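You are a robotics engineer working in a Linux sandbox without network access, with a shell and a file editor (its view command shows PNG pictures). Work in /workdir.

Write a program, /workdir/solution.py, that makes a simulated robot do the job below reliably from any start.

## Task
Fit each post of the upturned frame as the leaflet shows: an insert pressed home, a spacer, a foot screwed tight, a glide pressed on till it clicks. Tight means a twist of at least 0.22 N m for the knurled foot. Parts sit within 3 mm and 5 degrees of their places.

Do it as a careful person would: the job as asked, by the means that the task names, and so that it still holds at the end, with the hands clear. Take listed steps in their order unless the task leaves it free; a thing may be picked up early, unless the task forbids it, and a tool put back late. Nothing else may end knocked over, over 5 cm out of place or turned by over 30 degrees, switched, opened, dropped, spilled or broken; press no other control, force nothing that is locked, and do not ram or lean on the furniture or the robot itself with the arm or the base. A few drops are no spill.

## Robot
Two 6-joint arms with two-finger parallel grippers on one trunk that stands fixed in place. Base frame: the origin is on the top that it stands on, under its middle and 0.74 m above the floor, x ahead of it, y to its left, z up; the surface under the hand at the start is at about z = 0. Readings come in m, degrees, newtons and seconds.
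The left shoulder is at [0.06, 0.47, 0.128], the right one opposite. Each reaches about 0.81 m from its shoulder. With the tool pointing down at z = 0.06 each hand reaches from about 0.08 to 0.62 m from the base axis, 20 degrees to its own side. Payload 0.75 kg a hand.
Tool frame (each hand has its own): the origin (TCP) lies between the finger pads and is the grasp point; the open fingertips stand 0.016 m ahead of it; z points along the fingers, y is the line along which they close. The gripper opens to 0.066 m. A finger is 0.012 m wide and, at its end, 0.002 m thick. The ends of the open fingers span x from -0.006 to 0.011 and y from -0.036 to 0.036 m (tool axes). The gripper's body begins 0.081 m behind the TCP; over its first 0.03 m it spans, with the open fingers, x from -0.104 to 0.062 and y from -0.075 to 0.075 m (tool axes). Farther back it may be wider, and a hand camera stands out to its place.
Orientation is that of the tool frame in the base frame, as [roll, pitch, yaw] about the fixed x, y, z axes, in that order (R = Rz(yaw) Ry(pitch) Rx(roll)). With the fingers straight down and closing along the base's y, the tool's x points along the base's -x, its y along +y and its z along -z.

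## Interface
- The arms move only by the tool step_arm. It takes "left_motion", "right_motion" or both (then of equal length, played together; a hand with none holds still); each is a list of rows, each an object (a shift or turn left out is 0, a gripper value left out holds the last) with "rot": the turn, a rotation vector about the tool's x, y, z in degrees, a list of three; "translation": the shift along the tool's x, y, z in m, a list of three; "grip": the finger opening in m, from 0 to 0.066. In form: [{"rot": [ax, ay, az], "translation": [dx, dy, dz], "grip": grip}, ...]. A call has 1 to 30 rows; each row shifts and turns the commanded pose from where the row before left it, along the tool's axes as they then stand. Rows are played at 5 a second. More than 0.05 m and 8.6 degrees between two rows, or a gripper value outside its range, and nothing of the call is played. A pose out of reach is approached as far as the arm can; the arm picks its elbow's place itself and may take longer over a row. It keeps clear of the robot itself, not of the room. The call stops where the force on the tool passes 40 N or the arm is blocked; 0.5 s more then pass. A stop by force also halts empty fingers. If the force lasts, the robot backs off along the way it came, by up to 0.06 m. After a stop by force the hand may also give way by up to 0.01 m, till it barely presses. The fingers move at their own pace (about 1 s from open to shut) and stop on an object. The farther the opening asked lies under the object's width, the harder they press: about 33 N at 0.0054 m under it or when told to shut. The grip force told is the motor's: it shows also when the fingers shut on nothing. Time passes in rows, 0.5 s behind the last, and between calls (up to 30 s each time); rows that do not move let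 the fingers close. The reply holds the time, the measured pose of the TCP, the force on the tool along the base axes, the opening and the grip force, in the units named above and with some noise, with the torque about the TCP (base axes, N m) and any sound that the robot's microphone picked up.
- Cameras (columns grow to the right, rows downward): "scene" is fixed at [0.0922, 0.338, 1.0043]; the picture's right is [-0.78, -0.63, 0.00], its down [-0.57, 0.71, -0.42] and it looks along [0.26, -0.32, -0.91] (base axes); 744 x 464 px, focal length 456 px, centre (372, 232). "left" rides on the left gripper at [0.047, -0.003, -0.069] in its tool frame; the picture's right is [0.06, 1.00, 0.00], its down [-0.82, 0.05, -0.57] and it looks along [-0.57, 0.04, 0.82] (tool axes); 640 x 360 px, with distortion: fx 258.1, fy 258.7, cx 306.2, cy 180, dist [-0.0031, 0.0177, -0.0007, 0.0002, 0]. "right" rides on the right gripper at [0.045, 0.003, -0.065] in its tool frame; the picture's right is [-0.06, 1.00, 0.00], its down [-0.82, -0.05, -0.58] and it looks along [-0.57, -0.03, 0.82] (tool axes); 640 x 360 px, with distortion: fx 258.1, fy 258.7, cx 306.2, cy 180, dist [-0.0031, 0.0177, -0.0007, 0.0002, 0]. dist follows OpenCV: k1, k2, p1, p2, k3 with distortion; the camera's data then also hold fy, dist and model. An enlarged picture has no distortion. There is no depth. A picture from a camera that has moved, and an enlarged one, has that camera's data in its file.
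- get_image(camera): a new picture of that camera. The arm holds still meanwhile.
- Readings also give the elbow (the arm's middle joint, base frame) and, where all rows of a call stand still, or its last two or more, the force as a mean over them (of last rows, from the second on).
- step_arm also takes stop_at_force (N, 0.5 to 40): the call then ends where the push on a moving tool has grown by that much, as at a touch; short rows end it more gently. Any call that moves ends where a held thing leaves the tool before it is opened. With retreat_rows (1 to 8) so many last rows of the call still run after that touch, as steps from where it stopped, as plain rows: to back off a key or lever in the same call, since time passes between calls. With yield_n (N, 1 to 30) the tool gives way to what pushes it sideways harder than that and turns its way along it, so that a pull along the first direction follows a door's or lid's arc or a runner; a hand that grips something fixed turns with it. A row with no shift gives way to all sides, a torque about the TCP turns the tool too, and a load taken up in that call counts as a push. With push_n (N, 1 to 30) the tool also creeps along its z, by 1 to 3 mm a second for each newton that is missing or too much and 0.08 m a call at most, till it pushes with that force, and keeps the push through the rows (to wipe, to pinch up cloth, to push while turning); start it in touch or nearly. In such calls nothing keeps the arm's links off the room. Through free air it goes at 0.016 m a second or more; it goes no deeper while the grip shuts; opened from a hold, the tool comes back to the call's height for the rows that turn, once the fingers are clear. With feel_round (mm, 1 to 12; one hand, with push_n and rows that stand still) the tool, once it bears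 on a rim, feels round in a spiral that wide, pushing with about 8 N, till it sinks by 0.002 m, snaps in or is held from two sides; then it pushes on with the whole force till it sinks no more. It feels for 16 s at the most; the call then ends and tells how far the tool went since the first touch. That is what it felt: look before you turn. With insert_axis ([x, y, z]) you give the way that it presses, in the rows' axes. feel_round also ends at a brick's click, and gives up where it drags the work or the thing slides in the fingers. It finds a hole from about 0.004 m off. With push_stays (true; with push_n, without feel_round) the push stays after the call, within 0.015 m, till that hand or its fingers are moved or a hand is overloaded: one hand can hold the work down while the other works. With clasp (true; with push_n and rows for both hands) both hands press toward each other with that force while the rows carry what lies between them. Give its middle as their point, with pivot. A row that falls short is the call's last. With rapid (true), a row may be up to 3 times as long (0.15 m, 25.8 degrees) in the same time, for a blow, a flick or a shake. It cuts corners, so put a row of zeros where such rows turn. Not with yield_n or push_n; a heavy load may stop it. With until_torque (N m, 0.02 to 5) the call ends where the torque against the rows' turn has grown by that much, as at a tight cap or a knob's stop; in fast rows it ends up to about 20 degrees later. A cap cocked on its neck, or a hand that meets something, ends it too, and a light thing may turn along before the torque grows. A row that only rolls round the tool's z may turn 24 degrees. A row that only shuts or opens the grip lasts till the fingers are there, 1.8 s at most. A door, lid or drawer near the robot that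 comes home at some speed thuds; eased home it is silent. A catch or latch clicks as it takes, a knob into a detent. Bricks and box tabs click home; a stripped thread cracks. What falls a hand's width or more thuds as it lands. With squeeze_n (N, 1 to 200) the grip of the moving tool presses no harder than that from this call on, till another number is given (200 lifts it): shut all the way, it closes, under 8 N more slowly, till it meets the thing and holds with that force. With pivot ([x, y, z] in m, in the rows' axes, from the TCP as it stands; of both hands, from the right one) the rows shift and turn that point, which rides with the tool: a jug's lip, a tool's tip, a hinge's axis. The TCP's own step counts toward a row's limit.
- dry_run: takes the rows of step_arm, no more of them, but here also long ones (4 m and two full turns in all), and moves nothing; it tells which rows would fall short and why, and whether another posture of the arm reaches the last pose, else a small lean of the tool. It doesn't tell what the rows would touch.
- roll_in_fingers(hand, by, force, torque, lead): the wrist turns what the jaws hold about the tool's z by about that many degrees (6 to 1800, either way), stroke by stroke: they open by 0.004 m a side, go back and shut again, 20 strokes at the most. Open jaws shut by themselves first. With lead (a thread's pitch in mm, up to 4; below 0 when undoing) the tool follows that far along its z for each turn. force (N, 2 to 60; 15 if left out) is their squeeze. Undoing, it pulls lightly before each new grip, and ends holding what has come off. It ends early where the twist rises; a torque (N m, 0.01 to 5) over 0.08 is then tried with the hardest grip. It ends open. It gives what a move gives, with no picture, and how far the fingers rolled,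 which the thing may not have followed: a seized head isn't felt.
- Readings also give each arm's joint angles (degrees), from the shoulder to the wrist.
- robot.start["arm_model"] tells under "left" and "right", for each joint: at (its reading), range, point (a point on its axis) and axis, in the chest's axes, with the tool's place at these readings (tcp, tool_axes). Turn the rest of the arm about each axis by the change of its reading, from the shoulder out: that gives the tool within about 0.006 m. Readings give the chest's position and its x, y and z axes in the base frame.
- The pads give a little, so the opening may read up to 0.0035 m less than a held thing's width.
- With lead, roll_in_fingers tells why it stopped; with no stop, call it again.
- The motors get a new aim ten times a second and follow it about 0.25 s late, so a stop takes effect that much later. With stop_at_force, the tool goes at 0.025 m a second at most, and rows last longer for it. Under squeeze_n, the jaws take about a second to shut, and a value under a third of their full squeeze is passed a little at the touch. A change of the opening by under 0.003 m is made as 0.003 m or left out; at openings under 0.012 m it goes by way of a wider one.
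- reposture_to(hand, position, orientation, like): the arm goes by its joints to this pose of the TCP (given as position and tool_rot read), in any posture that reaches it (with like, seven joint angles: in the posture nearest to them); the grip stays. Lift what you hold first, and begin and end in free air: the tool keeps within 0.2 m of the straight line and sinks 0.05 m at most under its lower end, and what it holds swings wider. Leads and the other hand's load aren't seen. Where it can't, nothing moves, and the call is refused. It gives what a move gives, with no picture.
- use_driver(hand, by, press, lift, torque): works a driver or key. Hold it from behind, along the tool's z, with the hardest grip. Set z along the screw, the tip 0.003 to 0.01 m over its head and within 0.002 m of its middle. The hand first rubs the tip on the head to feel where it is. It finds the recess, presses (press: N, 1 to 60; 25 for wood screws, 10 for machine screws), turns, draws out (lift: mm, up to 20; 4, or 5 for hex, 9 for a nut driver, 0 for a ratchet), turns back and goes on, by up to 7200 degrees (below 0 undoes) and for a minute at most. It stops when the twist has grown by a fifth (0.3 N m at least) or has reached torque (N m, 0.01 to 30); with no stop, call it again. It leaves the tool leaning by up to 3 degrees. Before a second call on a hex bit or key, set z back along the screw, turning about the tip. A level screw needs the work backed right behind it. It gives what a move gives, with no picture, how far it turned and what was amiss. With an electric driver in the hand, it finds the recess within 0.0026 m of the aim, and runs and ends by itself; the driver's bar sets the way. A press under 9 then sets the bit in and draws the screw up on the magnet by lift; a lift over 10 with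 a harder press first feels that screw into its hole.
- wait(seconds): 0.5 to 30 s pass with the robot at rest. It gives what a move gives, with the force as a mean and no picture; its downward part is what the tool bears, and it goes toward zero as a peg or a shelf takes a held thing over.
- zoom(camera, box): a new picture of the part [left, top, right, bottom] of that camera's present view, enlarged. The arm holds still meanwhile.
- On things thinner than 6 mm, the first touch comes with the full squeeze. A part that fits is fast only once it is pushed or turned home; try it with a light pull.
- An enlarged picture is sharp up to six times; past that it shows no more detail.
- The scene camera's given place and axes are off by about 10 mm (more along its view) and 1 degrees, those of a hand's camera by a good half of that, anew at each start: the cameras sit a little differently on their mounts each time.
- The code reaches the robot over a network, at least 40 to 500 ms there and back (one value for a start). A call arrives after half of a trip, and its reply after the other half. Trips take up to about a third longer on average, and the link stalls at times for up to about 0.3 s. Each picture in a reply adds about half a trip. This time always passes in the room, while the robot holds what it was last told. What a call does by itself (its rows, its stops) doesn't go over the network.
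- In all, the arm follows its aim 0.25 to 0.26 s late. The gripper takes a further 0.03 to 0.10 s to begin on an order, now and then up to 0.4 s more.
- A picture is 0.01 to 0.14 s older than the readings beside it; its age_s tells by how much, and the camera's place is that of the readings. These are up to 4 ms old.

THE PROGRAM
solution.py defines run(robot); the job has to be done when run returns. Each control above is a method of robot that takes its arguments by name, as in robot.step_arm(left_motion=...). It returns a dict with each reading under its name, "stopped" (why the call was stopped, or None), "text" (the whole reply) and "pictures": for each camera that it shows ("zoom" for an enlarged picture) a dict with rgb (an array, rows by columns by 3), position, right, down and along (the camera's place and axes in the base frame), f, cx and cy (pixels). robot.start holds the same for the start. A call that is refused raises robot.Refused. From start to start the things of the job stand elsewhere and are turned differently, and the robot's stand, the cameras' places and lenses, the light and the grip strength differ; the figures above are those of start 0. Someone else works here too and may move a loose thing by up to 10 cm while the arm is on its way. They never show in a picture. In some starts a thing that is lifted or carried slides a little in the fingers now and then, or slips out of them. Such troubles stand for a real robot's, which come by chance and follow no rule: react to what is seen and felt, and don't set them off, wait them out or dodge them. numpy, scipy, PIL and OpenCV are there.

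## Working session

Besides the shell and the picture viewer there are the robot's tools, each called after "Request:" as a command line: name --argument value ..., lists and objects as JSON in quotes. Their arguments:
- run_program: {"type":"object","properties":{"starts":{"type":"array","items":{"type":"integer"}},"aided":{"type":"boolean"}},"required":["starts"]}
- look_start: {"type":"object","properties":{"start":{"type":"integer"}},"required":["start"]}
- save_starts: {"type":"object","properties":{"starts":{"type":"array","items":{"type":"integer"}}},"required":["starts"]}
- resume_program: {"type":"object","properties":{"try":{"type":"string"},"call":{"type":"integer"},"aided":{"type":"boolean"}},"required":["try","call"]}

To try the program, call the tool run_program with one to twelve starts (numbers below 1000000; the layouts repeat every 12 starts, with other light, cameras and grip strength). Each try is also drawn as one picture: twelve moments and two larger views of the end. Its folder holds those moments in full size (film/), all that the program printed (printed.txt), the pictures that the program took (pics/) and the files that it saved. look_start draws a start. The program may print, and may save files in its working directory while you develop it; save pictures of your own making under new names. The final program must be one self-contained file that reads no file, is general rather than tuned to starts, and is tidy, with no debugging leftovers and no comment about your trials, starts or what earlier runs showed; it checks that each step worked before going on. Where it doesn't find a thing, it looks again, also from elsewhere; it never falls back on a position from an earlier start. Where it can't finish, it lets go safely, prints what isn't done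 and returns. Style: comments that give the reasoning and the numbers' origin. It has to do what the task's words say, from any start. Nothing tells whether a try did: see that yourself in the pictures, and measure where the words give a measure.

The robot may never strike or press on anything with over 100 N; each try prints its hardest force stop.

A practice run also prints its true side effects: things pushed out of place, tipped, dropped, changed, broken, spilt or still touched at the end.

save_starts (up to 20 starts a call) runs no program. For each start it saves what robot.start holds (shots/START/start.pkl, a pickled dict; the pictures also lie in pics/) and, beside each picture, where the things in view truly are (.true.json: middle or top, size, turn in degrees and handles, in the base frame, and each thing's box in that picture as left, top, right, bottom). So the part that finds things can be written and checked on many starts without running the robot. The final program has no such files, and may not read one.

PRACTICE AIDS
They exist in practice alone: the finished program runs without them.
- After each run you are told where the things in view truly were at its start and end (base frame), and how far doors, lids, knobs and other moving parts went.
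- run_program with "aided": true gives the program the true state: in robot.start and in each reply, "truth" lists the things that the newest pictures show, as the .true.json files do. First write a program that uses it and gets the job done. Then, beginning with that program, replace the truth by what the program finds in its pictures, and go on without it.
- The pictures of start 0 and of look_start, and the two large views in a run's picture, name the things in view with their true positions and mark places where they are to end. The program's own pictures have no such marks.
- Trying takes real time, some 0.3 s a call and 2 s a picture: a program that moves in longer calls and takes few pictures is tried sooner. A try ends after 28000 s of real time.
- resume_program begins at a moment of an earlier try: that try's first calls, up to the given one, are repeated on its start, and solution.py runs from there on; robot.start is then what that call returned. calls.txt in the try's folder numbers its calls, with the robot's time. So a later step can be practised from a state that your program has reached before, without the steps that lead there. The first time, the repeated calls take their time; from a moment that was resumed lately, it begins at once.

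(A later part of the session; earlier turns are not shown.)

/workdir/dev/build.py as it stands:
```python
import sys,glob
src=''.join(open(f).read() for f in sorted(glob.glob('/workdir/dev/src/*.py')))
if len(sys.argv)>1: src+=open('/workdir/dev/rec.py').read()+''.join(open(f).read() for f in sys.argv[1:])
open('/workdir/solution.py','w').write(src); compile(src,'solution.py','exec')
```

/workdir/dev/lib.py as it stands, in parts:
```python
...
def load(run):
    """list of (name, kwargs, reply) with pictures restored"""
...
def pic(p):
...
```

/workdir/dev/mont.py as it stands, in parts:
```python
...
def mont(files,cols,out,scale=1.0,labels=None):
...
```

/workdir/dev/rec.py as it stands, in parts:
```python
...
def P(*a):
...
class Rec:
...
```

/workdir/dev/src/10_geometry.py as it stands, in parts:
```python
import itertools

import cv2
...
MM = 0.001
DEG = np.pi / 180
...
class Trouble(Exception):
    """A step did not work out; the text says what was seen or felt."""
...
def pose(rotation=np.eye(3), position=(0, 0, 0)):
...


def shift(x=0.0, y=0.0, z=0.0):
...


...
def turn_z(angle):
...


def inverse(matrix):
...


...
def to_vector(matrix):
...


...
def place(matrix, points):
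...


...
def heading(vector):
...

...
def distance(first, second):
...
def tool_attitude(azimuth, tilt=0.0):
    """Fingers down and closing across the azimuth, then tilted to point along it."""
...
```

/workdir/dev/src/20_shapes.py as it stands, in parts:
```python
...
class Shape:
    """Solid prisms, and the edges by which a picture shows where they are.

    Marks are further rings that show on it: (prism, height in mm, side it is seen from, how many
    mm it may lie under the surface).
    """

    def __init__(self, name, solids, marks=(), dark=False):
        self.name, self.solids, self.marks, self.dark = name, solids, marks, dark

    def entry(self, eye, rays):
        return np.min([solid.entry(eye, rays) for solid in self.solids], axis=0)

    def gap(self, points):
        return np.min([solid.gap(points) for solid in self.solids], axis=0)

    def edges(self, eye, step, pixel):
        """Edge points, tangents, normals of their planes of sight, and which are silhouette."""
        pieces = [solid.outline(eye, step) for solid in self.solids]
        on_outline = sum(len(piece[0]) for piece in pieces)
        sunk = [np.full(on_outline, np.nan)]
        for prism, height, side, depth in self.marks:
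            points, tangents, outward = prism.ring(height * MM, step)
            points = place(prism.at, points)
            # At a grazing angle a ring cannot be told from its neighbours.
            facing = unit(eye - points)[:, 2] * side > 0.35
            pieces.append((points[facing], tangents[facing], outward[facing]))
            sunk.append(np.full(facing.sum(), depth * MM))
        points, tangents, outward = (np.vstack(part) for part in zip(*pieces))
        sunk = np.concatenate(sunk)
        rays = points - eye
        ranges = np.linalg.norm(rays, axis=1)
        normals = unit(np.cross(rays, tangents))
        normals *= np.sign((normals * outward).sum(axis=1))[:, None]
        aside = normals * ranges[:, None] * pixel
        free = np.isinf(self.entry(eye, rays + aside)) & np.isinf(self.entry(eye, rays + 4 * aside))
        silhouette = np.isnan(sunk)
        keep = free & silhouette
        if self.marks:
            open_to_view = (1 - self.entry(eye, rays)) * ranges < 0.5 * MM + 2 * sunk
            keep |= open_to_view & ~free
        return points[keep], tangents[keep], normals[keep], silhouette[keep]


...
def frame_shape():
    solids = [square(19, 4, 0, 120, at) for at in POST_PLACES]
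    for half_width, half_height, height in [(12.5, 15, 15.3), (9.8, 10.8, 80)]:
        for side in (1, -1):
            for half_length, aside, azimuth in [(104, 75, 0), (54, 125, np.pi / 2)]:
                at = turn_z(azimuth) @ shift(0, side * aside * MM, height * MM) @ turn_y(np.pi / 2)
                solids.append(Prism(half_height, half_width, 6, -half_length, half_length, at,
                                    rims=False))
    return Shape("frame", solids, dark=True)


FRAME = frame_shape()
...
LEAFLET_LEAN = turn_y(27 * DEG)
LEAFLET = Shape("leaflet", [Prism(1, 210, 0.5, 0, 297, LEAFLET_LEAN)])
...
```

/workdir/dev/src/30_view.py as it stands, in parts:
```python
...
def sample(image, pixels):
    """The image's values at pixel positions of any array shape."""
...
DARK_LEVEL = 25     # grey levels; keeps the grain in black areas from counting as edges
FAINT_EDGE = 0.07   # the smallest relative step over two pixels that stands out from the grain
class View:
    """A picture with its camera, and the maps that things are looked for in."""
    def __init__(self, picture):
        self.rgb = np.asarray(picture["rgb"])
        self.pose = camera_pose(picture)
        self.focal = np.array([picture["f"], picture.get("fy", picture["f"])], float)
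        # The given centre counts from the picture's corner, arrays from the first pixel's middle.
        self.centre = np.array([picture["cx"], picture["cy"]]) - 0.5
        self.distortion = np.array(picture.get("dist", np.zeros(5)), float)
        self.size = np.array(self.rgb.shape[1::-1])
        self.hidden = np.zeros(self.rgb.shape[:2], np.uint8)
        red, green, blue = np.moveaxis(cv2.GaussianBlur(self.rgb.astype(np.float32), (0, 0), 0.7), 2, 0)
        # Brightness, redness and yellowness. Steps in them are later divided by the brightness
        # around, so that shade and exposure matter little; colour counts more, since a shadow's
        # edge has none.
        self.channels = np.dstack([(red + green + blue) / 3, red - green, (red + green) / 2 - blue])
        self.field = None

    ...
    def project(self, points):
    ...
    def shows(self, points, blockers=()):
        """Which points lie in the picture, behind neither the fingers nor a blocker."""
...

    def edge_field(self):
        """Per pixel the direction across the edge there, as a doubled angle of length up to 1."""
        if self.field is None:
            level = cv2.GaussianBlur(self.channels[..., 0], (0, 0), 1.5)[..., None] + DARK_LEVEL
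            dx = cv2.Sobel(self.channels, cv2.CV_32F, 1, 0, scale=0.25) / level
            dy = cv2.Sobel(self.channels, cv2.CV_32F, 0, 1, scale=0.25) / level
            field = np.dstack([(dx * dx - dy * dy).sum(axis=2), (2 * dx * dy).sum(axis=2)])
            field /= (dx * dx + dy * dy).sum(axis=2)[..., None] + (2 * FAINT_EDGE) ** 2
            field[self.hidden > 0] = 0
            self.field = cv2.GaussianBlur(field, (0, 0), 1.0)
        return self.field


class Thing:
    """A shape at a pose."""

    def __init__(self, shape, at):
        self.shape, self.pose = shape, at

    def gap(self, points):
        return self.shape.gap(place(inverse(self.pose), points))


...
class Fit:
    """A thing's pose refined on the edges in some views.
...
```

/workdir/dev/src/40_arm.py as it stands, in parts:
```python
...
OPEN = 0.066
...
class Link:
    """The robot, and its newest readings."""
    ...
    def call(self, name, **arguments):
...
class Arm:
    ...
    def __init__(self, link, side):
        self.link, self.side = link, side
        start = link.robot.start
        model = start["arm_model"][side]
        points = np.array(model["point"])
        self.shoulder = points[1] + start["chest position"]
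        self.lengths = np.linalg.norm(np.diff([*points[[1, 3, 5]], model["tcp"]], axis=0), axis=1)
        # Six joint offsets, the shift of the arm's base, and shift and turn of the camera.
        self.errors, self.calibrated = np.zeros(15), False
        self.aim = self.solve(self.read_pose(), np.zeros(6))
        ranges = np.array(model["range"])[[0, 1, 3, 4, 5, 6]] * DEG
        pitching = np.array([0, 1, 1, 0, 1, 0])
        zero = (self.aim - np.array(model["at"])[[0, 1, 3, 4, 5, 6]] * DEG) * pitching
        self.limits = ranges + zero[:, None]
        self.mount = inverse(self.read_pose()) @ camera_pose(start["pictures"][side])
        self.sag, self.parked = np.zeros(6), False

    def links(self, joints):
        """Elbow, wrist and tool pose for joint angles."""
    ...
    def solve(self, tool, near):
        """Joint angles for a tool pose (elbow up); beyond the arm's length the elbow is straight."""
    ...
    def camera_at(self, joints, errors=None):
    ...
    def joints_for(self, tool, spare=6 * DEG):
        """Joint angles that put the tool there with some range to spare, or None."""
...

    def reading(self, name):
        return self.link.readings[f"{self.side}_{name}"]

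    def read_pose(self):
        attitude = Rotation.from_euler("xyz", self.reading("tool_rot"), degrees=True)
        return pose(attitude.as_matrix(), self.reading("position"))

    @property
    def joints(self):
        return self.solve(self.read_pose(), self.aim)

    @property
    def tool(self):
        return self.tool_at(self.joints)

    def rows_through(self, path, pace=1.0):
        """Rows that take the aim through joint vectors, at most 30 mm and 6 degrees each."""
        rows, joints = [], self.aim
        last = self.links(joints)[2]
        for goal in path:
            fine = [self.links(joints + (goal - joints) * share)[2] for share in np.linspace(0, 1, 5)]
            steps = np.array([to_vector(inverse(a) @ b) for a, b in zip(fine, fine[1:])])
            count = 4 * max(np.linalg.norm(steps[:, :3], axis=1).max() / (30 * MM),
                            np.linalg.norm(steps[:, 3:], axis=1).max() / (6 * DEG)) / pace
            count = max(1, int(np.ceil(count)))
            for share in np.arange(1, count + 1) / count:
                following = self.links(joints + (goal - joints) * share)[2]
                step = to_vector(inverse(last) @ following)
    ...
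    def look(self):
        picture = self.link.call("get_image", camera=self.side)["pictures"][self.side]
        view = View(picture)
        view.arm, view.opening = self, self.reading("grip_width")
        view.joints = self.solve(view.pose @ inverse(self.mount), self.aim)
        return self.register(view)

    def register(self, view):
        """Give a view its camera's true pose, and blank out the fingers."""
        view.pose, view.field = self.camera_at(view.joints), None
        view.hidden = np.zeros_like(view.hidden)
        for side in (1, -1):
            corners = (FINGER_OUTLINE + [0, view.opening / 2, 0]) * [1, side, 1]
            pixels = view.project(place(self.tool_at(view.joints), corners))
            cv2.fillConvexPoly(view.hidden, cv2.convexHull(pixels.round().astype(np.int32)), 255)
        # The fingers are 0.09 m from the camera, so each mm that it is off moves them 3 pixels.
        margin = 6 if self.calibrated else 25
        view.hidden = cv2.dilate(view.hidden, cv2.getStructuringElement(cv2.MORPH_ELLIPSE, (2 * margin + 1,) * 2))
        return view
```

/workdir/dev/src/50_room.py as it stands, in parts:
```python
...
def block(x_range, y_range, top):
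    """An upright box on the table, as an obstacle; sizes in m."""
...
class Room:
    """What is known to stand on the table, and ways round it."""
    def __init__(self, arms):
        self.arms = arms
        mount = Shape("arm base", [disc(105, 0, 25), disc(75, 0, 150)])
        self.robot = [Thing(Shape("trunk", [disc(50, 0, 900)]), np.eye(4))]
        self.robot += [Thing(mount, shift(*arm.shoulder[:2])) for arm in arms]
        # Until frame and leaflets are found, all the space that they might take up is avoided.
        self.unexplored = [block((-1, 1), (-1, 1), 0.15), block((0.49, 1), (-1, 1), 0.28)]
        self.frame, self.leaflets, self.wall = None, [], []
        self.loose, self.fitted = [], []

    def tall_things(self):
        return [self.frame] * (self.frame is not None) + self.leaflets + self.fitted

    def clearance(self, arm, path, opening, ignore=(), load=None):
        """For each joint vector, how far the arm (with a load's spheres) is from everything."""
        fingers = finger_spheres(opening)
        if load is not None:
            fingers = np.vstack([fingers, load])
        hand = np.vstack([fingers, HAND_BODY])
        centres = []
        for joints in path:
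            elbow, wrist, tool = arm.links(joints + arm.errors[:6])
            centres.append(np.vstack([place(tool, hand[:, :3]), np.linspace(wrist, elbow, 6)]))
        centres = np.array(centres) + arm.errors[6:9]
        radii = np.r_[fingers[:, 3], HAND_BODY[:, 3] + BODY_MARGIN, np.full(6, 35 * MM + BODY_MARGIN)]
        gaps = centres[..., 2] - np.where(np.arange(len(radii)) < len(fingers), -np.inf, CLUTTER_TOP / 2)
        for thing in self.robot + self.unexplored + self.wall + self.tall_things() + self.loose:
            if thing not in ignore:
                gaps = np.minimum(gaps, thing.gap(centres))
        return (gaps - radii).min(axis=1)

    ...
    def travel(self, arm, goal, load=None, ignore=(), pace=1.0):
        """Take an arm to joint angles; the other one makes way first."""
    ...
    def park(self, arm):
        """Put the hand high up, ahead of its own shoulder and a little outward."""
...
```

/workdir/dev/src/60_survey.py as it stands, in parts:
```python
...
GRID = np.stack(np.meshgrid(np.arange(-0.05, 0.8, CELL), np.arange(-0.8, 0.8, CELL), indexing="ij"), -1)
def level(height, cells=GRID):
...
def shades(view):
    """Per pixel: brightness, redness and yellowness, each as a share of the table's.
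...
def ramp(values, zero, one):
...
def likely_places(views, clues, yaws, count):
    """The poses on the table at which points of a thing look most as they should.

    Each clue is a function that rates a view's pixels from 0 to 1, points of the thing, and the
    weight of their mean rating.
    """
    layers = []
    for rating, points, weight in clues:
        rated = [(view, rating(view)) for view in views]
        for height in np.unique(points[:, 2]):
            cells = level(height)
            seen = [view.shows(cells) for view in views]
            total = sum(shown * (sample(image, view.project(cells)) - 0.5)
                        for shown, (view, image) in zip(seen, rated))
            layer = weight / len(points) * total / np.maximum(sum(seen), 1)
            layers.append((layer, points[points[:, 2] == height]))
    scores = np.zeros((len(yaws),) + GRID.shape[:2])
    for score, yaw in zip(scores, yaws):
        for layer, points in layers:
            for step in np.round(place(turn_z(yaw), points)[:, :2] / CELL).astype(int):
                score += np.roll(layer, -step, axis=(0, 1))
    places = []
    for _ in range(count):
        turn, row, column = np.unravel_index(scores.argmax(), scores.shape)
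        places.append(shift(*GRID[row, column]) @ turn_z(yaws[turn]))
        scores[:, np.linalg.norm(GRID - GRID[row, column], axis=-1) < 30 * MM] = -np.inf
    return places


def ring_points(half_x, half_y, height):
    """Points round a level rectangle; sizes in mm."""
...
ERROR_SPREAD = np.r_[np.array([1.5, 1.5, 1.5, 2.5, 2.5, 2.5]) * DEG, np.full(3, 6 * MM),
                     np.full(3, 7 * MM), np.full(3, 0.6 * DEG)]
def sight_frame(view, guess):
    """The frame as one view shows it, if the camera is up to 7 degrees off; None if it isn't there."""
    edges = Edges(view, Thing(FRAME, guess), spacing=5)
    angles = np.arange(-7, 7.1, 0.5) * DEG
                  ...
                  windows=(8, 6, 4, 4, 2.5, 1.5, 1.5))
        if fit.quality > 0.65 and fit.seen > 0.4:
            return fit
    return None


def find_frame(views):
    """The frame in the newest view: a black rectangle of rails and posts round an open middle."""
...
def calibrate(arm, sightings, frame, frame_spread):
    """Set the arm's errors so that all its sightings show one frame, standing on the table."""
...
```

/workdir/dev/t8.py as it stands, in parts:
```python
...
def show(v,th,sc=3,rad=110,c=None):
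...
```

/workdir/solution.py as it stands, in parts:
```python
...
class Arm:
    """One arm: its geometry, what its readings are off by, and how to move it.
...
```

View /workdir/dev/a.png

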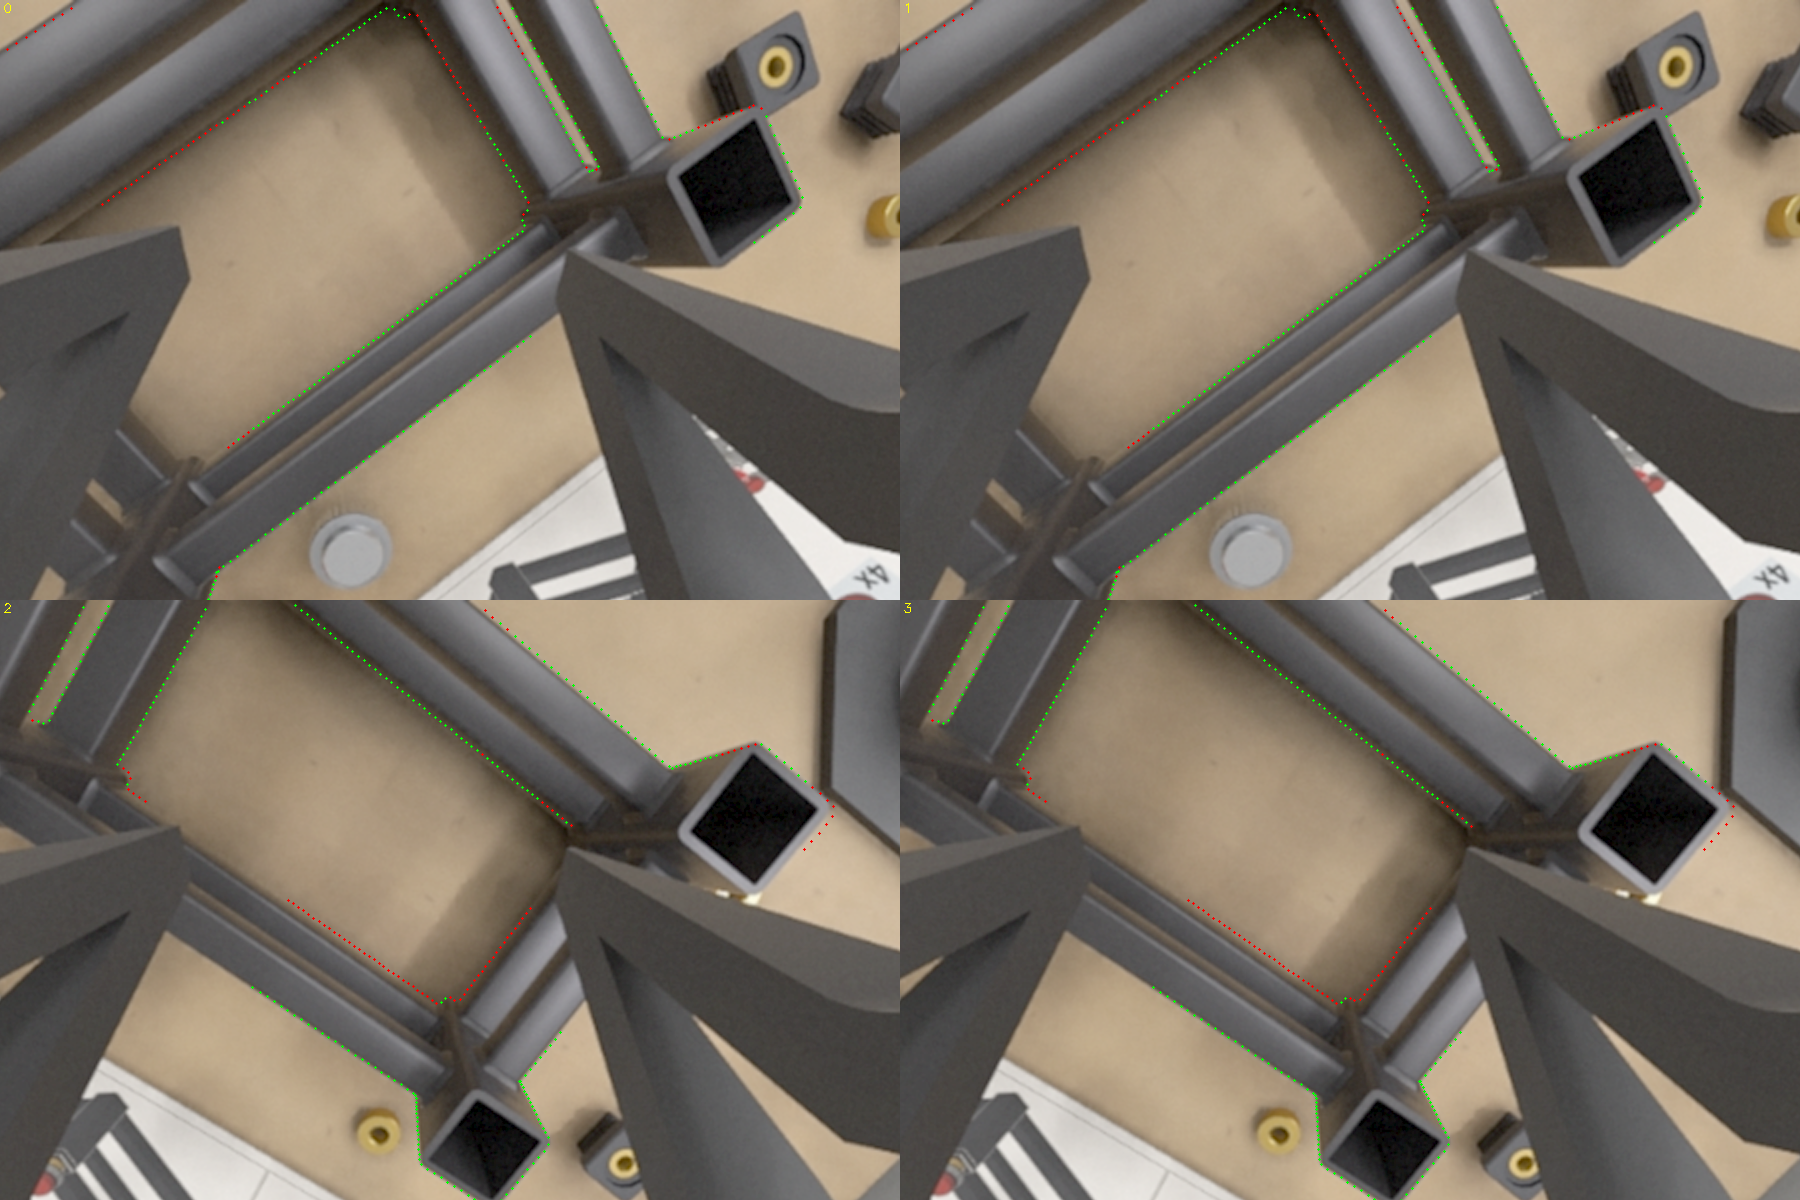

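```bash
cd /workdir/dev && python - <<'E'
p='src/20_shapes.py'; s=open(p).read()
s=s.replace('''    mm it may lie under the surface).
    """

    def __init__(self, name, solids, marks=(), dark=False):
        self.name, self.solids, self.marks, self.dark = name, solids, marks, dark
''','''    mm it may lie under the surface). Edges below `lowest` (mm) are left out.
    """

    def __init__(self, name, solids, marks=(), dark=False, lowest=-np.inf):
        self.name, self.solids, self.marks, self.dark = name, solids, marks, dark
        self.lowest = lowest * MM
''')
s=s.replace("        keep = free & silhouette\n","        keep = free & silhouette & (points[:, 2] > self.lowest)\n")
s=s.replace('''    return Shape("frame", solids, dark=True)''','''    # Near the table the glossy paint fades into the frame's own shadow.
    return Shape("frame", solids, dark=True, lowest=14)''')
open(p,'w').write(s)
p='src/60_survey.py'; s=open(p).read()
s=s.replace('''        if fit.quality > 0.65 and fit.seen > 0.4:
            return fit
    return None
''','''        fits.append(fit)
        if fit.quality > 0.85:
            break
    fit = max(fits, key=lambda fit: fit.quality)
    return fit if fit.quality > 0.7 and fit.seen > 0.4 else None
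''')
open(p,'w').write(s)
E
cat > t10.py <<'E'
from lib import *
import time
class FakeRobot:
    def __init__(s,st): s.start=dict(st)
for s in (4,16,6):
    run=f'/workdir/runs/004_start{s}'; L=pickle.load(open(run+'/log.pkl','rb'))
    st=dict(L[0][2]); st['pictures']={c:pic(f'{run}/pics/000_{c}.png') for c in ('left','right')}
    a=Arm(Link(FakeRobot(st)),'left'); V=[]
    for f in sorted(glob.glob(run+'/pics/*_left.png'))[1:]:
        v=View(pic(f)); v.opening=.066; v.joints=a.solve(v.pose@inverse(a.mount),np.zeros(6)); V.append(a.register(v))
    t=time.time(); ok=[]
    for v in V[::2]:
        g,f=find_frame([v]); ok.append(f'{f.quality:.2f}/{f.seen:.1f}' if f else '-')
    print(s,ok,(time.time()-t)/len(ok))
    S=[];F=None
    for v in V[::3]:
        a.register(v)
        if F is None: F,f=find_frame([v])
        else: f=sight_frame(v,F)
        if not f: print('miss'); continue
        S.append((v,inverse(v.pose)@f.pose,f.information)); F,m=calibrate(a,S,F,0.03)
    print(m.round(1),F[:2,3],heading(F[:,0])/DEG,(a.errors/ERROR_SPREAD).round(2)); a.calibrated=True
    S=[]
    for v in V[::3]:
        a.register(v); f=Fit([v],Thing(FRAME,F),np.r_[np.full(3, 5 * MM), np.full(3, 2 * DEG)]); S.append((v,inverse(v.pose)@f.pose,f.information))
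    F,m=calibrate(a,S,F,0.03); print(m.round(1),F[:2,3],heading(F[:,0])/DEG,(a.errors/ERROR_SPREAD).round(2))
    E=[]
    for v in V[1::3]:
        a.register(v); f=Fit([v],Thing(FRAME,F),np.r_[np.full(3, 5 * MM), np.full(3, 2 * DEG)])
        if f: E.append(np.r_[to_vector(inverse(F)@f.pose)*[1e3,1e3,1e3,57,57,57],f.quality])
    print('rms',np.sqrt((np.array(E)**2).mean(0)).round(2),len(E))
E
time python t10.py
```

```text
4 ['-', '0.95/0.6', '0.90/0.8', '0.84/0.5', '0.87/0.6', '0.74/0.6', '0.93/0.6', '0.95/1.0', '0.92/0.7', '0.88/0.5', '0.83/0.8', '0.90/0.4', '0.93/0.8'] 0.743042725783128
miss
miss
[1.  0.7 1.  0.7 0.9 1.  1.8] [0.3043 0.2252] 91.03285333868196 [ 0.    0.05 -0.14 -0.72  0.78  0.85 -0.    0.   -0.23  0.51 -0.81 -0.12 -0.07  0.35  0.44]
[0.6 0.8 0.8 0.6 0.9 0.8 1.1 1.1 1.7] [0.3042 0.2252] 91.07066407895269 [ 0.   -0.   -0.12 -0.73  0.78  0.84  0.    0.   -0.27  0.52 -0.78 -0.11 -0.01  0.32  0.41]
rms [0.16 0.41 0.32 0.15 0.1  0.08 0.91] 9
16 ['-', '0.96/0.6', '-', '0.72/0.6', '0.89/0.6', '0.92/0.7', '0.93/0.6', '0.95/1.0', '0.86/0.7', '0.90/0.6', '0.95/0.7', '0.90/0.4', '0.91/0.8'] 0.7382357303912823
miss
miss
[0.4 4.6 0.9 1.  0.9 0.9 1.5] [0.3049 0.2238] 90.84113018678954 [ 0.    0.1  -0.2  -0.74  0.81  0.65 -0.    0.   -0.1  -0.16 -0.45 -0.17 -0.63 -0.52 -0.16]
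[0.8 0.4 0.6 0.7 0.7 0.5 0.8 1.1 2.1] [0.305 0.224] 90.97425753977902 [-0.01  0.03 -0.13 -0.74  0.77  0.61 -0.   -0.   -0.16 -0.14 -0.38 -0.2  -0.55 -0.55 -0.19]
rms [0.19 0.3  0.37 0.08 0.04 0.06 0.91] 9
6 ['-', '0.84/0.5', '0.89/0.8', '0.98/0.5', '-', '0.96/0.6', '0.96/0.5', '0.96/0.9', '0.75/0.6', '0.81/0.7', '0.89/0.7', '-', '0.94/0.8'] 0.7151077894064096
miss
miss
[0.7 0.8 0.9 1.3 1.  0.5 1.9] [0.3236 0.2284] 90.7984034038677 [ 0.    0.13 -0.16  0.88  0.34 -0.87 -0.    0.   -0.24  0.9   0.52  0.49 -0.24  0.09 -0.24]
[0.7 0.9 0.8 0.9 1.1 0.7 0.6 0.8 2.7] [0.3237 0.2282] 90.82010659362575 [-0.    0.13 -0.14  0.87  0.31 -0.89 -0.    0.   -0.17  0.91  0.51  0.53 -0.2   0.06 -0.27]
rms [0.33 0.33 0.52 0.12 0.17 0.08 0.95] 9
real	0m43.434s
user	0m42.241s
sys	0m1.552s
```

```bash
cd /workdir/dev && python - <<'E'
p='src/40_arm.py'; s=open(p).read()
s=s.replace('''        picture = self.link.call("get_image", camera=self.side)["pictures"][self.side]
        view = View(picture)
''','''        return self.view(self.link.call("get_image", camera=self.side)["pictures"][self.side])

    def view(self, picture):
        view = View(picture)
''')
s=s.replace('''    def register(self, view):''','''    def preview(self, joints):
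        """A stand-in for the view from other joint angles, to tell what it would show."""
        view = copy.copy(self.first_view)
        view.pose = self.camera_at(joints)
        return view

    def register(self, view):''')
s=s.replace('''        self.sag, self.parked = np.zeros(6), False
''','''        self.sag, self.parked = np.zeros(6), False
        self.first_view = self.view(start["pictures"][side])
''')
open(p,'w').write(s)
p='src/10_geometry.py'; s=open(p).read()
s=s.replace("import itertools\n","import copy\nimport itertools\n")
open(p,'w').write(s)
p='src/50_room.py'; s=open(p).read()
s=s.replace("self.robot + self.unexplored + self.wall + self.tall_things()","self.robot + self.unexplored + self.tall_things()")
s=s.replace("        self.frame, self.leaflets, self.wall = None, [], []\n","        self.frame = self.leaflet = None\n")
s=s.replace("        return [self.frame] * (self.frame is not None) + self.leaflets + self.fitted","        return [thing for thing in (self.frame, self.leaflet) if thing] + self.fitted")
open(p,'w').write(s)
E
cat >> src/60_survey.py <<'E'


def find_leaflet(views, blockers):
    """The leaflet: white up to its side edges, with bare table before its foot."""
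    def on_board(ys):
        return place(LEAFLET_LEAN, np.array([(0, y, z) for y in ys for z in (15, 80, 150)]) * MM)

    before = np.array([(-20, y, 0) for y in range(-200, 201, 25)]) * MM
    clues = [(whiteness, on_board(np.linspace(-200, 200, 11)), 2), (woodenness, before, 1),
             (whiteness, on_board((-240, -225, 225, 240)), -1)]
    fits = [Fit(views, Thing(LEAFLET, guess), np.array([20, 30, 0.1, 0.1, 30, 60]) * MM,
                blockers=blockers, windows=(8, 5, 3, 2))
            for guess in likely_places(views, clues, np.arange(-30, 31, 3) * DEG, 2)]
    fit = max(fits, key=lambda fit: fit.support)
    return fit if fit.quality > 0.4 else None


# ---------------------------------------------------------------------------
# Looking round
# ---------------------------------------------------------------------------

# The stretch of table that belongs to this job; another job is laid out to the right of it.
AREA_X, AREA_Y = (0.02, 0.72), (-0.42, 0.70)
AREA = level(20 * MM, np.array(list(itertools.product(np.arange(*AREA_X, 0.035), np.arange(*AREA_Y, 0.035)))))


class Survey:
    """Chooses where to look from, and keeps the views of the table."""

    def __init__(self, room):
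        self.room, self.views = room, []
        self.random = np.random.default_rng(0)

    def viewpoints(self, arm, count):
        """Joint angles, drawn at random, for looks at the table from a safe height."""
        found = []
        while len(found) < count:
            drawn = []
            for x, y, z, azimuth, tilt in self.random.uniform(
                    (0.12, -0.4, 0.22, -np.pi, -10 * DEG), (0.55, 0.65, 0.32, np.pi, 40 * DEG), (200, 5)):
                joints = arm.joints_for(shift(x, y, z) @ tool_attitude(azimuth, tilt))
                # The hand stays out of the other one's parking place and keeps its forearm unrolled.
                if joints is not None and y * np.sign(arm.shoulder[1]) > -0.2 and abs(joints[3]) < 50 * DEG:
                    drawn.append(joints)
            found += [joints for joints, gap in zip(drawn, self.room.clearance(arm, drawn, OPEN))
                      if gap > 30 * MM]
        return found[:count]

    def look_from(self, arm, joints):
        self.room.travel(arm, joints)
        self.views.append(arm.look())
        return self.views[-1]

    def coverage(self, view):
        """How well a view shows each spot of the area: in full up to 0.35 m, where a spacer is 19 pixels wide."""
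        ranges = np.linalg.norm(AREA - view.eye, axis=1)
        return view.shows(AREA, self.room.tall_things()) * ramp(ranges, 0.6, 0.35)

    def look_at_most_of(self, wanted, arms):
        """Take the view that shows most of what is wanted, and scale down what it has shown."""
        options = [(arm, joints) for arm in arms for joints in self.viewpoints(arm, 60)]
        view = self.look_from(*max(options, key=lambda option: wanted @ self.coverage(option[0].preview(option[1]))))
        wanted *= 1 - 0.8 * self.coverage(view)
        return view

    def calibrate_on_frame(self, arm, frame, frame_spread):
        """Look at the frame from eight postures that differ as much as they can."""
        corners = np.vstack([ring_points(140, 90, 30), ring_points(125, 75, 120)])
        sightings, visited = [], []
        for _ in range(14):
            options = self.viewpoints(arm, 150)
            shown = np.array([arm.preview(joints).shows(place(frame, corners)).mean()
                              * (distance(arm.camera_at(joints), frame) < 0.48) for joints in options])
            options = [joints for joints, share in zip(options, shown) if share >= min(0.55, 0.8 * shown.max())]
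            visited.append(max(options, key=lambda joints: min(
                (np.linalg.norm((joints - other) * [3, 2, 2, 1.5, 2, 0.7]) for other in visited), default=0)))
            view = self.look_from(arm, visited[-1])
            fit = sight_frame(view, frame) or find_frame([view])[1]
            if fit:
                # The frame looks the same when turned half round.
                seen = fit.pose if fit.pose[:3, 0] @ frame[:3, 0] > 0 else fit.pose @ turn_z(np.pi)
                sightings.append((view, inverse(view.pose) @ seen, fit.information))
                frame, misses = calibrate(arm, sightings, frame, frame_spread)
                if (misses < 3).sum() >= 8:
                    break
        if len(sightings) < 5:
            raise Trouble(f"the {arm.side} camera does not make out the frame")
        # With the errors known, each view is fitted again from close by, with narrower masks.
        arm.calibrated = True
        views = [arm.register(view) for view, _, _ in sightings]
        fits = [Fit([view], Thing(FRAME, frame), np.r_[np.full(3, 5 * MM), np.full(3, 2 * DEG)]) for view in views]
        frame, misses = calibrate(arm, [(view, inverse(view.pose) @ fit.pose, fit.information)
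                                for view, fit in zip(views, fits) if fit.quality > 0.6], frame, frame_spread)
        self.misses = misses
        for view in self.views + [arm.first_view]:
            if view.arm is arm:
                arm.register(view)
        return frame

    def explore(self):
        """Find frame and leaflet, and what both arms are off by."""
        room = self.room
        left, right = room.arms
        # The frame has to be within both arms' reach, so the search starts between them.
        wanted = np.exp(-np.linalg.norm(AREA[:, :2] - (0.33, 0.1), axis=1) / 0.15)
        for _ in range(10):
            frame, fit = find_frame([self.look_at_most_of(wanted, [left])])
            if fit:
                break
        else:
            raise Trouble("the frame was not found")
        frame = self.calibrate_on_frame(left, frame, 30 * MM)
        room.frame = Thing(FRAME, self.calibrate_on_frame(right, frame, 0.3 * MM))
        wanted = np.exp(-np.abs(AREA[:, 0] - 0.55) / 0.1)
        for _ in range(6):
            self.look_at_most_of(wanted, room.arms)
            room.leaflet = find_leaflet(self.views, [room.frame])
            if room.leaflet:
                break
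        else:
            raise Trouble("the leaflet, which the hands have to keep clear of, was not found")
        # It leans back against the wall, and more of its kind may stand beyond the area.
        front = room.leaflet.pose[0, 3]
        room.unexplored = [block((front + 0.22, 1), (-1, 1), 1), block((front - 0.02, 1), (-1, AREA_Y[0] + 0.03), 0.28),
                           block((0, 1), (-1, AREA_Y[0]), 0.07)]
E
cat > e6.py <<'E'
def run(robot):
    robot=Rec(robot); link=Link(robot); arms=[Arm(link,'left'),Arm(link,'right')]; room=Room(arms); sv=Survey(room)
    o=sv.calibrate_on_frame
    def c(arm,f,s):
        r=o(arm,f,s); P(robot.n,arm.side,len(sv.views),sv.misses.round(1),r[:2,3],heading(r[:,0])/DEG,(arm.errors/ERROR_SPREAD).round(2),time.process_time()); return r
    sv.calibrate_on_frame=c
    try:
        sv.explore(); P(robot.n,'leaflet',len(sv.views),room.leaflet.quality,to_vector(room.leaflet.pose),time.process_time())
        wanted=np.ones(len(AREA))
        for v in sv.views: wanted*=1-0.8*sv.coverage(v)
        for i in range(7):
            P('wanted',wanted.mean()); sv.look_at_most_of(wanted,arms)
        for a in arms: room.park(a)
    except Exception: P(traceback.format_exc())
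    pickle.dump(dict(errors=[a.errors for a in arms],frame=room.frame and room.frame.pose,leaflet=room.leaflet and room.leaflet.pose),open('state.pkl','wb'))
    import resource; P('end',robot.n,time.time()-robot.t0,time.process_time(),resource.getrusage(0).ru_maxrss)
E
python build.py e6.py
```

```text
(no output)
```

Request:
run_program --starts '[2,5,10]' --aided true

```text
start 2: the program ran to its end; ended at 174 s after 67 calls; force stops 0; side effects: none; picture: runs/008_start2/film.png
truly, at the start (base frame, m): upturned stool frame middle [0.411, 0.098, 0.06], turned 87.0 degrees; brass spacer middle [0.427, 0.299, 0.006], turned 38.0 degrees; brass spacer middle [0.306, 0.437, 0.006], turned -21.0 degrees; brass spacer middle [0.305, 0.345, 0.006], turned 24.0 degrees; brass spacer middle [0.415, 0.367, 0.006], turned -177.0 degrees; push-in insert middle [0.484, 0.473, 0.015], turned 116.0 degrees; knurled foot middle [0.635, -0.161, 0.02], turned -69.0 degrees; rubber glide middle [0.4, -0.146, 0.006], turned -73.0 degrees; push-in insert middle [0.205, 0.299, 0.015], turned -156.0 degrees; knurled foot middle [0.17, 0.0, 0.02], turned 51.0 degrees; rubber glide middle [0.434, -0.219, 0.006], turned 14.0 degrees; push-in insert middle [0.241, 0.18, 0.015], turned 155.0 degrees; knurled foot middle [0.485, -0.139, 0.02], turned 36.0 degrees; rubber glide middle [0.241, 0.048, 0.006], turned 159.0 degrees; push-in insert middle [0.365, 0.301, 0.015], turned -166.0 degrees; knurled foot middle [0.136, -0.162, 0.02], turned 72.0 degrees
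truly, at the end (base frame, m): upturned stool frame middle [0.411, 0.098, 0.06], turned 87.0 degrees; brass spacer middle [0.427, 0.299, 0.006], turned 38.0 degrees; brass spacer middle [0.306, 0.437, 0.006], turned -21.0 degrees; brass spacer middle [0.415, 0.367, 0.006], turned -177.0 degrees; push-in insert middle [0.484, 0.473, 0.015], turned 116.0 degrees; knurled foot middle [0.635, -0.161, 0.02], turned -69.0 degrees; rubber glide middle [0.4, -0.146, 0.006], turned -73.0 degrees; push-in insert middle [0.205, 0.299, 0.015], turned -156.0 degrees; knurled foot middle [0.17, 0.0, 0.02], turned 51.0 degrees; rubber glide middle [0.434, -0.219, 0.006], turned 14.0 degrees; push-in insert middle [0.241, 0.18, 0.015], turned 155.0 degrees; knurled foot middle [0.485, -0.139, 0.02], turned 36.0 degrees; rubber glide middle [0.241, 0.048, 0.006], turned 159.0 degrees; push-in insert middle [0.365, 0.301, 0.015], turned -166.0 degrees; knurled foot middle [0.136, -0.162, 0.02], turned 72.0 degrees; rubber glide middle [0.553, -0.195, 0.006], turned -85.0 degrees

start 5: the program ran to its end; ended at 162 s after 67 calls; force stops 0; side effects: none; picture: runs/008_start5/film.png
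truly, at the start (base frame, m): upturned stool frame middle [0.332, 0.12, 0.06], turned -90.0 degrees; brass spacer middle [0.33, 0.371, 0.006], turned -10.0 degrees; brass spacer middle [0.472, 0.087, 0.006], turned -166.0 degrees; brass spacer middle [0.395, 0.38, 0.006], turned 64.0 degrees; brass spacer middle [0.222, 0.435, 0.006], turned 99.0 degrees; push-in insert middle [0.469, 0.427, 0.015], turned 177.0 degrees; knurled foot middle [0.139, 0.172, 0.02], turned -178.0 degrees; rubber glide middle [0.477, -0.131, 0.006], turned 125.0 degrees; push-in insert middle [0.313, 0.47, 0.015], turned -120.0 degrees; knurled foot middle [0.117, -0.21, 0.023], turned 83.0 degrees; rubber glide middle [0.472, -0.04, 0.006], turned 146.0 degrees; push-in insert middle [0.254, 0.346, 0.015], turned 7.0 degrees; knurled foot middle [0.326, -0.103, 0.02], turned -122.0 degrees; rubber glide middle [0.559, -0.151, 0.006], turned 84.0 degrees; push-in insert middle [0.195, 0.27, 0.015], turned -173.0 degrees; knurled foot middle [0.217, -0.183, 0.024], turned -93.0 degrees
truly, at the end (base frame, m): upturned stool frame middle [0.332, 0.12, 0.06], turned -90.0 degrees; brass spacer middle [0.33, 0.371, 0.006], turned -10.0 degrees; brass spacer middle [0.472, 0.087, 0.006], turned -166.0 degrees; brass spacer middle [0.395, 0.38, 0.006], turned 64.0 degrees; brass spacer middle [0.222, 0.435, 0.006], turned 99.0 degrees; push-in insert middle [0.469, 0.427, 0.015], turned 177.0 degrees; knurled foot middle [0.139, 0.172, 0.02], turned -178.0 degrees; rubber glide middle [0.477, -0.131, 0.006], turned 125.0 degrees; push-in insert middle [0.313, 0.47, 0.015], turned -120.0 degrees; knurled foot middle [0.117, -0.21, 0.023], turned 83.0 degrees; rubber glide middle [0.472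, -0.04, 0.006], turned 146.0 degrees; push-in insert middle [0.254, 0.346, 0.015], turned 7.0 degrees; knurled foot middle [0.326, -0.103, 0.02], turned -122.0 degrees; rubber glide middle [0.559, -0.151, 0.006], turned 84.0 degrees; push-in insert middle [0.195, 0.27, 0.015], turned -173.0 degrees; knurled foot middle [0.217, -0.183, 0.024], turned -93.0 degrees

start 10: the program ran to its end; ended at 166 s after 66 calls; force stops 0; side effects: none; picture: runs/008_start10/film.png
truly, at the start (base frame, m): upturned stool frame middle [0.335, 0.165, 0.06], turned -90.0 degrees; brass spacer middle [0.379, 0.436, 0.006], turned 30.0 degrees; brass spacer middle [0.44, 0.364, 0.006], turned -18.0 degrees; brass spacer middle [0.454, 0.455, 0.006], turned -111.0 degrees; brass spacer middle [0.39, 0.374, 0.006], turned 77.0 degrees; push-in insert middle [0.285, 0.368, 0.015], turned 111.0 degrees; knurled foot middle [0.477, 0.128, 0.02], turned -97.0 degrees; rubber glide middle [0.146, 0.055, 0.006], turned -146.0 degrees; push-in insert middle [0.255, 0.462, 0.015], turned -72.0 degrees; knurled foot middle [0.428, -0.112, 0.02], turned 28.0 degrees; rubber glide middle [0.573, -0.098, 0.006], turned -3.0 degrees; push-in insert middle [0.542, 0.483, 0.015], turned -23.0 degrees; knurled foot middle [0.302, -0.029, 0.02], turned 111.0 degrees; rubber glide middle [0.41, -0.039, 0.006], turned -99.0 degrees; knurled foot middle [0.189, -0.119, 0.02], turned -88.0 degrees; rubber glide middle [0.437, -0.159, 0.006], turned 12.0 degrees
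truly, at the end (base frame, m): upturned stool frame middle [0.335, 0.165, 0.06], turned -90.0 degrees; brass spacer middle [0.379, 0.436, 0.006], turned 30.0 degrees; brass spacer middle [0.44, 0.364, 0.006], turned -18.0 degrees; brass spacer middle [0.454, 0.455, 0.006], turned -111.0 degrees; brass spacer middle [0.39, 0.374, 0.006], turned 77.0 degrees; push-in insert middle [0.285, 0.368, 0.015], turned 111.0 degrees; knurled foot middle [0.477, 0.128, 0.02], turned -97.0 degrees; rubber glide middle [0.146, 0.055, 0.006], turned -146.0 degrees; push-in insert middle [0.255, 0.462, 0.015], turned -72.0 degrees; knurled foot middle [0.428, -0.112, 0.02], turned 28.0 degrees; rubber glide middle [0.573, -0.098, 0.006], turned -3.0 degrees; push-in insert middle [0.542, 0.483, 0.015], turned -23.0 degrees; knurled foot middle [0.302, -0.029, 0.02], turned 111.0 degrees; rubber glide middle [0.41, -0.039, 0.006], turned -99.0 degrees; push-in insert middle [0.145, 0.233, 0.015], turned -45.0 degrees; knurled foot middle [0.189, -0.119, 0.02], turned -88.0 degrees
```

```bash
cd /workdir/runs; cat 008_start*/out.txt; ls 008_start2/pics | grep png | wc -l
```

```text
25 left 11 [2.1 1.4 2.2 1.3 3.3 0.9 2.7 1.2 5.  0.9] [0.3334 0.1714] 90.56865919047662 [ 0.    0.05  0.08  0.89  0.41 -1.92 -0.   -0.   -0.44  0.08 -0.14 -0.56  0.64  1.35  0.38] 7.124554351
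42 right 19 [1.1 0.7 0.8 0.5 0.6 0.6 0.8 0.7] [0.3334 0.1713] 90.5596901435002 [-0.07 -0.01 -0.05  0.62 -0.01  0.52  0.37  0.43  0.16 -0.4  -0.54 -0.23 -0.27 -0.06  0.14] 11.723238718
44 leaflet 20 0.6898454746136865 [ 0.5346  0.1738  0.0004 -0.0007  0.0292  0.0095] 13.584889995
wanted 0.5153668937222325
wanted 0.4362453512242511
wanted 0.3616540575753264
wanted 0.30909188360763606
wanted 0.2595919197539425
wanted 0.23293374416289003
wanted 0.21035786385981337
end 66 135.84608101844788 15.041557732 348432
23 left 11 [2.1 1.3 1.5 1.2 1.1 1.2 1.1 1.1 2.9 0.9] [0.4096 0.098 ] 87.47680491206162 [ 0.    0.27 -0.26 -0.06  0.31 -0.83  0.    0.    0.   -0.59  0.45 -0.5  -0.69  0.24 -0.01] 7.052742977
40 right 19 [0.5 1.2 1.9 0.6 1.2 1.5 1.1 0.5] [0.4096 0.098 ] 87.49574343437904 [-0.48 -0.06 -0.19  0.87  0.24 -1.06 -0.36 -0.37  0.1   0.42  0.54  1.05 -0.6   0.18 -0.19] 12.405554684
42 leaflet 20 0.7139737991266376 [ 0.5443 -0.6516  0.      0.0006 -0.0216  0.0079] 14.102542928
wanted 0.4237494466508845
wanted 0.34419920824467304
wanted 0.28264269637817213
wanted 0.21496614679580545
wanted 0.18526689643758978
wanted 0.15737408874558442
wanted 0.1377046321784753
end 67 141.7744801044464 15.573318115 344996
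21 left 10 [2.6 0.8 1.  1.5 1.7 1.2 1.5 1.9 1.3] [0.3333 0.1225] 90.67091012894215 [ 0.   -0.11  0.1   0.58  0.03 -0.09 -0.    0.   -0.32  0.49 -0.7  -1.24  0.12  0.46  0.25] 7.682986933
42 right 20 [1.1 1.  1.6 0.9 1.2 0.7 0.9 0.7 0.6] [0.3333 0.1225] 90.66400105826193 [ 0.18  0.14 -0.13  0.49 -0.85  2.17 -0.24 -0.58  0.11  0.53  0.15  1.24 -0.33 -0.3   0.18] 15.099002519
45 leaflet 21 0.7363484087102178 [ 0.5411  0.1249  0.0005  0.0001 -0.0159  0.0089] 16.981680247
wanted 0.46230254103868196
wanted 0.38879917902969907
wanted 0.3260308165681011
wanted 0.28782847165133657
wanted 0.2530994997829388
wanted 0.22032203170386824
wanted 0.1965648239033444
end 67 138.5881268978119 18.46970958 355288
30
```

```bash
cd /workdir/dev && python - <<'E'
p='src/30_view.py'; s=open(p).read()
a=s.index('        red, green, blue = np.moveaxis(cv2.Gauss'); b=s.index('    @property\n    def eye')
s=s[:a]+'''
    @property
    @functools.lru_cache(maxsize=6)
    def channels(self):
        """Brightness, redness and yellowness.

        Steps in them are later divided by the brightness around, so that shade and exposure
        matter little; colour counts more, since a shadow's edge has none.
        """
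        red, green, blue = np.moveaxis(cv2.GaussianBlur(self.rgb.astype(np.float32), (0, 0), 0.7), 2, 0)
        return np.dstack([(red + green + blue) / 3, red - green, (red + green) / 2 - blue])

'''+s[b:]
a=s.index('    def edge_field'); b=s.index('class Thing')
s=s[:a]+'''    @functools.lru_cache(maxsize=3)
    def edge_field(self):
        """Per pixel the direction across the edge there, as a doubled angle of length up to 1."""
        level = cv2.GaussianBlur(self.channels[..., 0], (0, 0), 1.5)[..., None] + DARK_LEVEL
        dx = cv2.Sobel(self.channels, cv2.CV_32F, 1, 0, scale=0.25) / level
        dy = cv2.Sobel(self.channels, cv2.CV_32F, 0, 1, scale=0.25) / level
        field = np.dstack([(dx * dx - dy * dy).sum(axis=2), (2 * dx * dy).sum(axis=2)])
        field /= (dx * dx + dy * dy).sum(axis=2)[..., None] + (2 * FAINT_EDGE) ** 2
        field[self.hidden > 0] = 0
        return cv2.GaussianBlur(field, (0, 0), 1.0)


'''+s[b:]
open(p,'w').write(s)
p='src/40_arm.py'; s=open(p).read()
s=s.replace('''        view.pose, view.field = self.camera_at(view.joints), None
        view.hidden = np.zeros_like(view.hidden)''','''        view.pose, view.hidden = self.camera_at(view.joints), np.zeros_like(view.hidden)''')
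open(p,'w').write(s)
p='src/10_geometry.py'; s=open(p).read()
s=s.replace("import itertools\n","import functools\nimport itertools\n")
open(p,'w').write(s)
p='src/60_survey.py'; s=open(p).read()
s=s.replace('''    places = []
    for _ in range(count):''','''    scores[:, GRID[..., 1] < AREA_Y[0]] = -np.inf
    places = []
    for _ in range(count):''')
open(p,'w').write(s)
E
cat >> lib.py <<'E'
class FakeRobot:
    def __init__(s,L): s.start=dict(L[0][2]); s.start['pictures']={c:pic(p) for c,p in s.start['pictures'].items()}
def replay(run,sel=None):
    """room, views (calibrated, with .n = call number, .truth), list"""
    L=load(run); st=pickle.load(open(glob.glob(f'/workdir/runs/{run}')[0]+'/state.pkl','rb')); link=Link(FakeRobot(L)); arms=[Arm(link,'left'),Arm(link,'right')]
    for a,e in zip(arms,st['errors']): a.errors=e; a.calibrated=True; a.register(a.first_view)
    room=Room(arms); room.frame=Thing(FRAME,st['frame']); room.leaflet=Thing(LEAFLET,st['leaflet']); V=[]; tr=None
    for i,(n,k,r) in enumerate(L):
        if 'left_position' in r: link.readings=r
        if r.get('truth'): tr=r['truth']
        if n=='get_image' and k['camera']!='scene' and (sel is None or i in sel):
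            a=arms[k['camera']=='right']; a.aim=np.zeros(6); v=a.view(pic(r['pictures'][k['camera']])); v.n=i; v.truth=tr; V.append(v)
    return room,V,L
def truth_parts(L,room):
    T={}
    for n,k,r in L:
        for t in r.get('truth') or []: T[t['name'].split()[-1],tuple(t['centre'])]=t
    f=[t for k,t in T.items() if k[0]=='frame'][0]; F=shift(*f['centre'][:2])@turn_z(f['yaw']*DEG)
    if F[:3,0]@room.frame.pose[:3,0]<0: F=F@turn_z(np.pi)
    G=room.frame.pose@inverse(F)
    return [(k[0],place(G,t['centre']),t) for k,t in T.items() if k[0]!='frame']
E
cat > t11.py <<'E'
from lib import *
S={}
for run in ('008_start2','008_start5','008_start10'):
    room,V,L=replay(run); TP=truth_parts(L,room); print(run,len(TP),sorted(set(k for k,_,_ in TP)))
    for v in V:
        sh=shades(v)
        for k,c,t in TP:
            if k not in('insert','spacer','foot','glide'): continue
            r,z=dict(insert=(.0155,.0286),spacer=(.0095,.012),foot=(.018,.034),glide=(.01,.012))[k]
            p=np.r_[c[:2],z]+r*np.c_[np.cos(np.arange(8)*.785),np.sin(np.arange(8)*.785),np.zeros(8)]
            if v.shows(p,[room.frame,room.leaflet]).all() and np.linalg.norm(c-v.eye)<.55: S.setdefault(k,[]).append(np.median(sample(sh,v.project(p)),0))
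        p=level(0,np.random.rand(40,2)*[.4,.9]+[.1,-.25]); p=p[v.shows(p,[room.frame,room.leaflet])&(np.linalg.norm(p-v.eye,axis=1)<.55)]
        if len(p): S.setdefault('table',[]).extend(sample(sh,v.project(p)))
for k,x in S.items(): print(k,len(x)); print(np.percentile(x,[1,5,25,50,75,95,99],axis=0).T.round(2))
ims=[]
for v in V[19:25]: ims.append(v.rgb[:,:,::-1].copy())
mont(ims,3,'a.png',1)
E
python t11.py
```

```text
008_start2 15 ['foot', 'glide', 'insert', 'spacer']
008_start5 15 ['foot', 'glide', 'insert', 'spacer']
008_start10 19 ['block', 'foot', 'glide', 'insert', 'spacer', 'tube']
spacer 55
[[ 0.66  0.69  0.78  0.9   1.18  1.52  1.6 ]
 [-0.17 -0.06  1.08  1.21  1.28  1.4   1.48]
 [ 0.49  0.82  1.72  1.82  1.93  2.19  2.31]]
foot 49
[[ 0.76  0.8   0.91  1.05  1.41  1.68  1.77]
 [-0.14 -0.07  0.03  0.11  0.33  0.8   1.34]
 [-0.02  0.01  0.05  0.12  0.29  0.81  1.05]]
insert 49
[[ 0.31  0.37  0.42  0.48  0.54  0.67  0.73]
 [-0.4  -0.39 -0.28 -0.03  0.05  0.28  0.37]
 [-0.35 -0.33 -0.22 -0.06 -0.    0.27  0.34]]
glide 68
[[0.57 0.64 0.69 0.74 0.79 0.85 0.89]
 [3.22 3.84 4.38 5.15 5.71 6.92 7.56]
 [1.23 1.39 1.57 1.69 1.77 1.9  1.96]]
table 668
[[ 0.21  0.46  0.78  0.94  1.07  1.21  1.56]
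 [-0.33  0.02  0.94  1.01  1.09  1.34  4.89]
 [-0.18  0.08  0.94  1.    1.06  1.19  1.82]]
```

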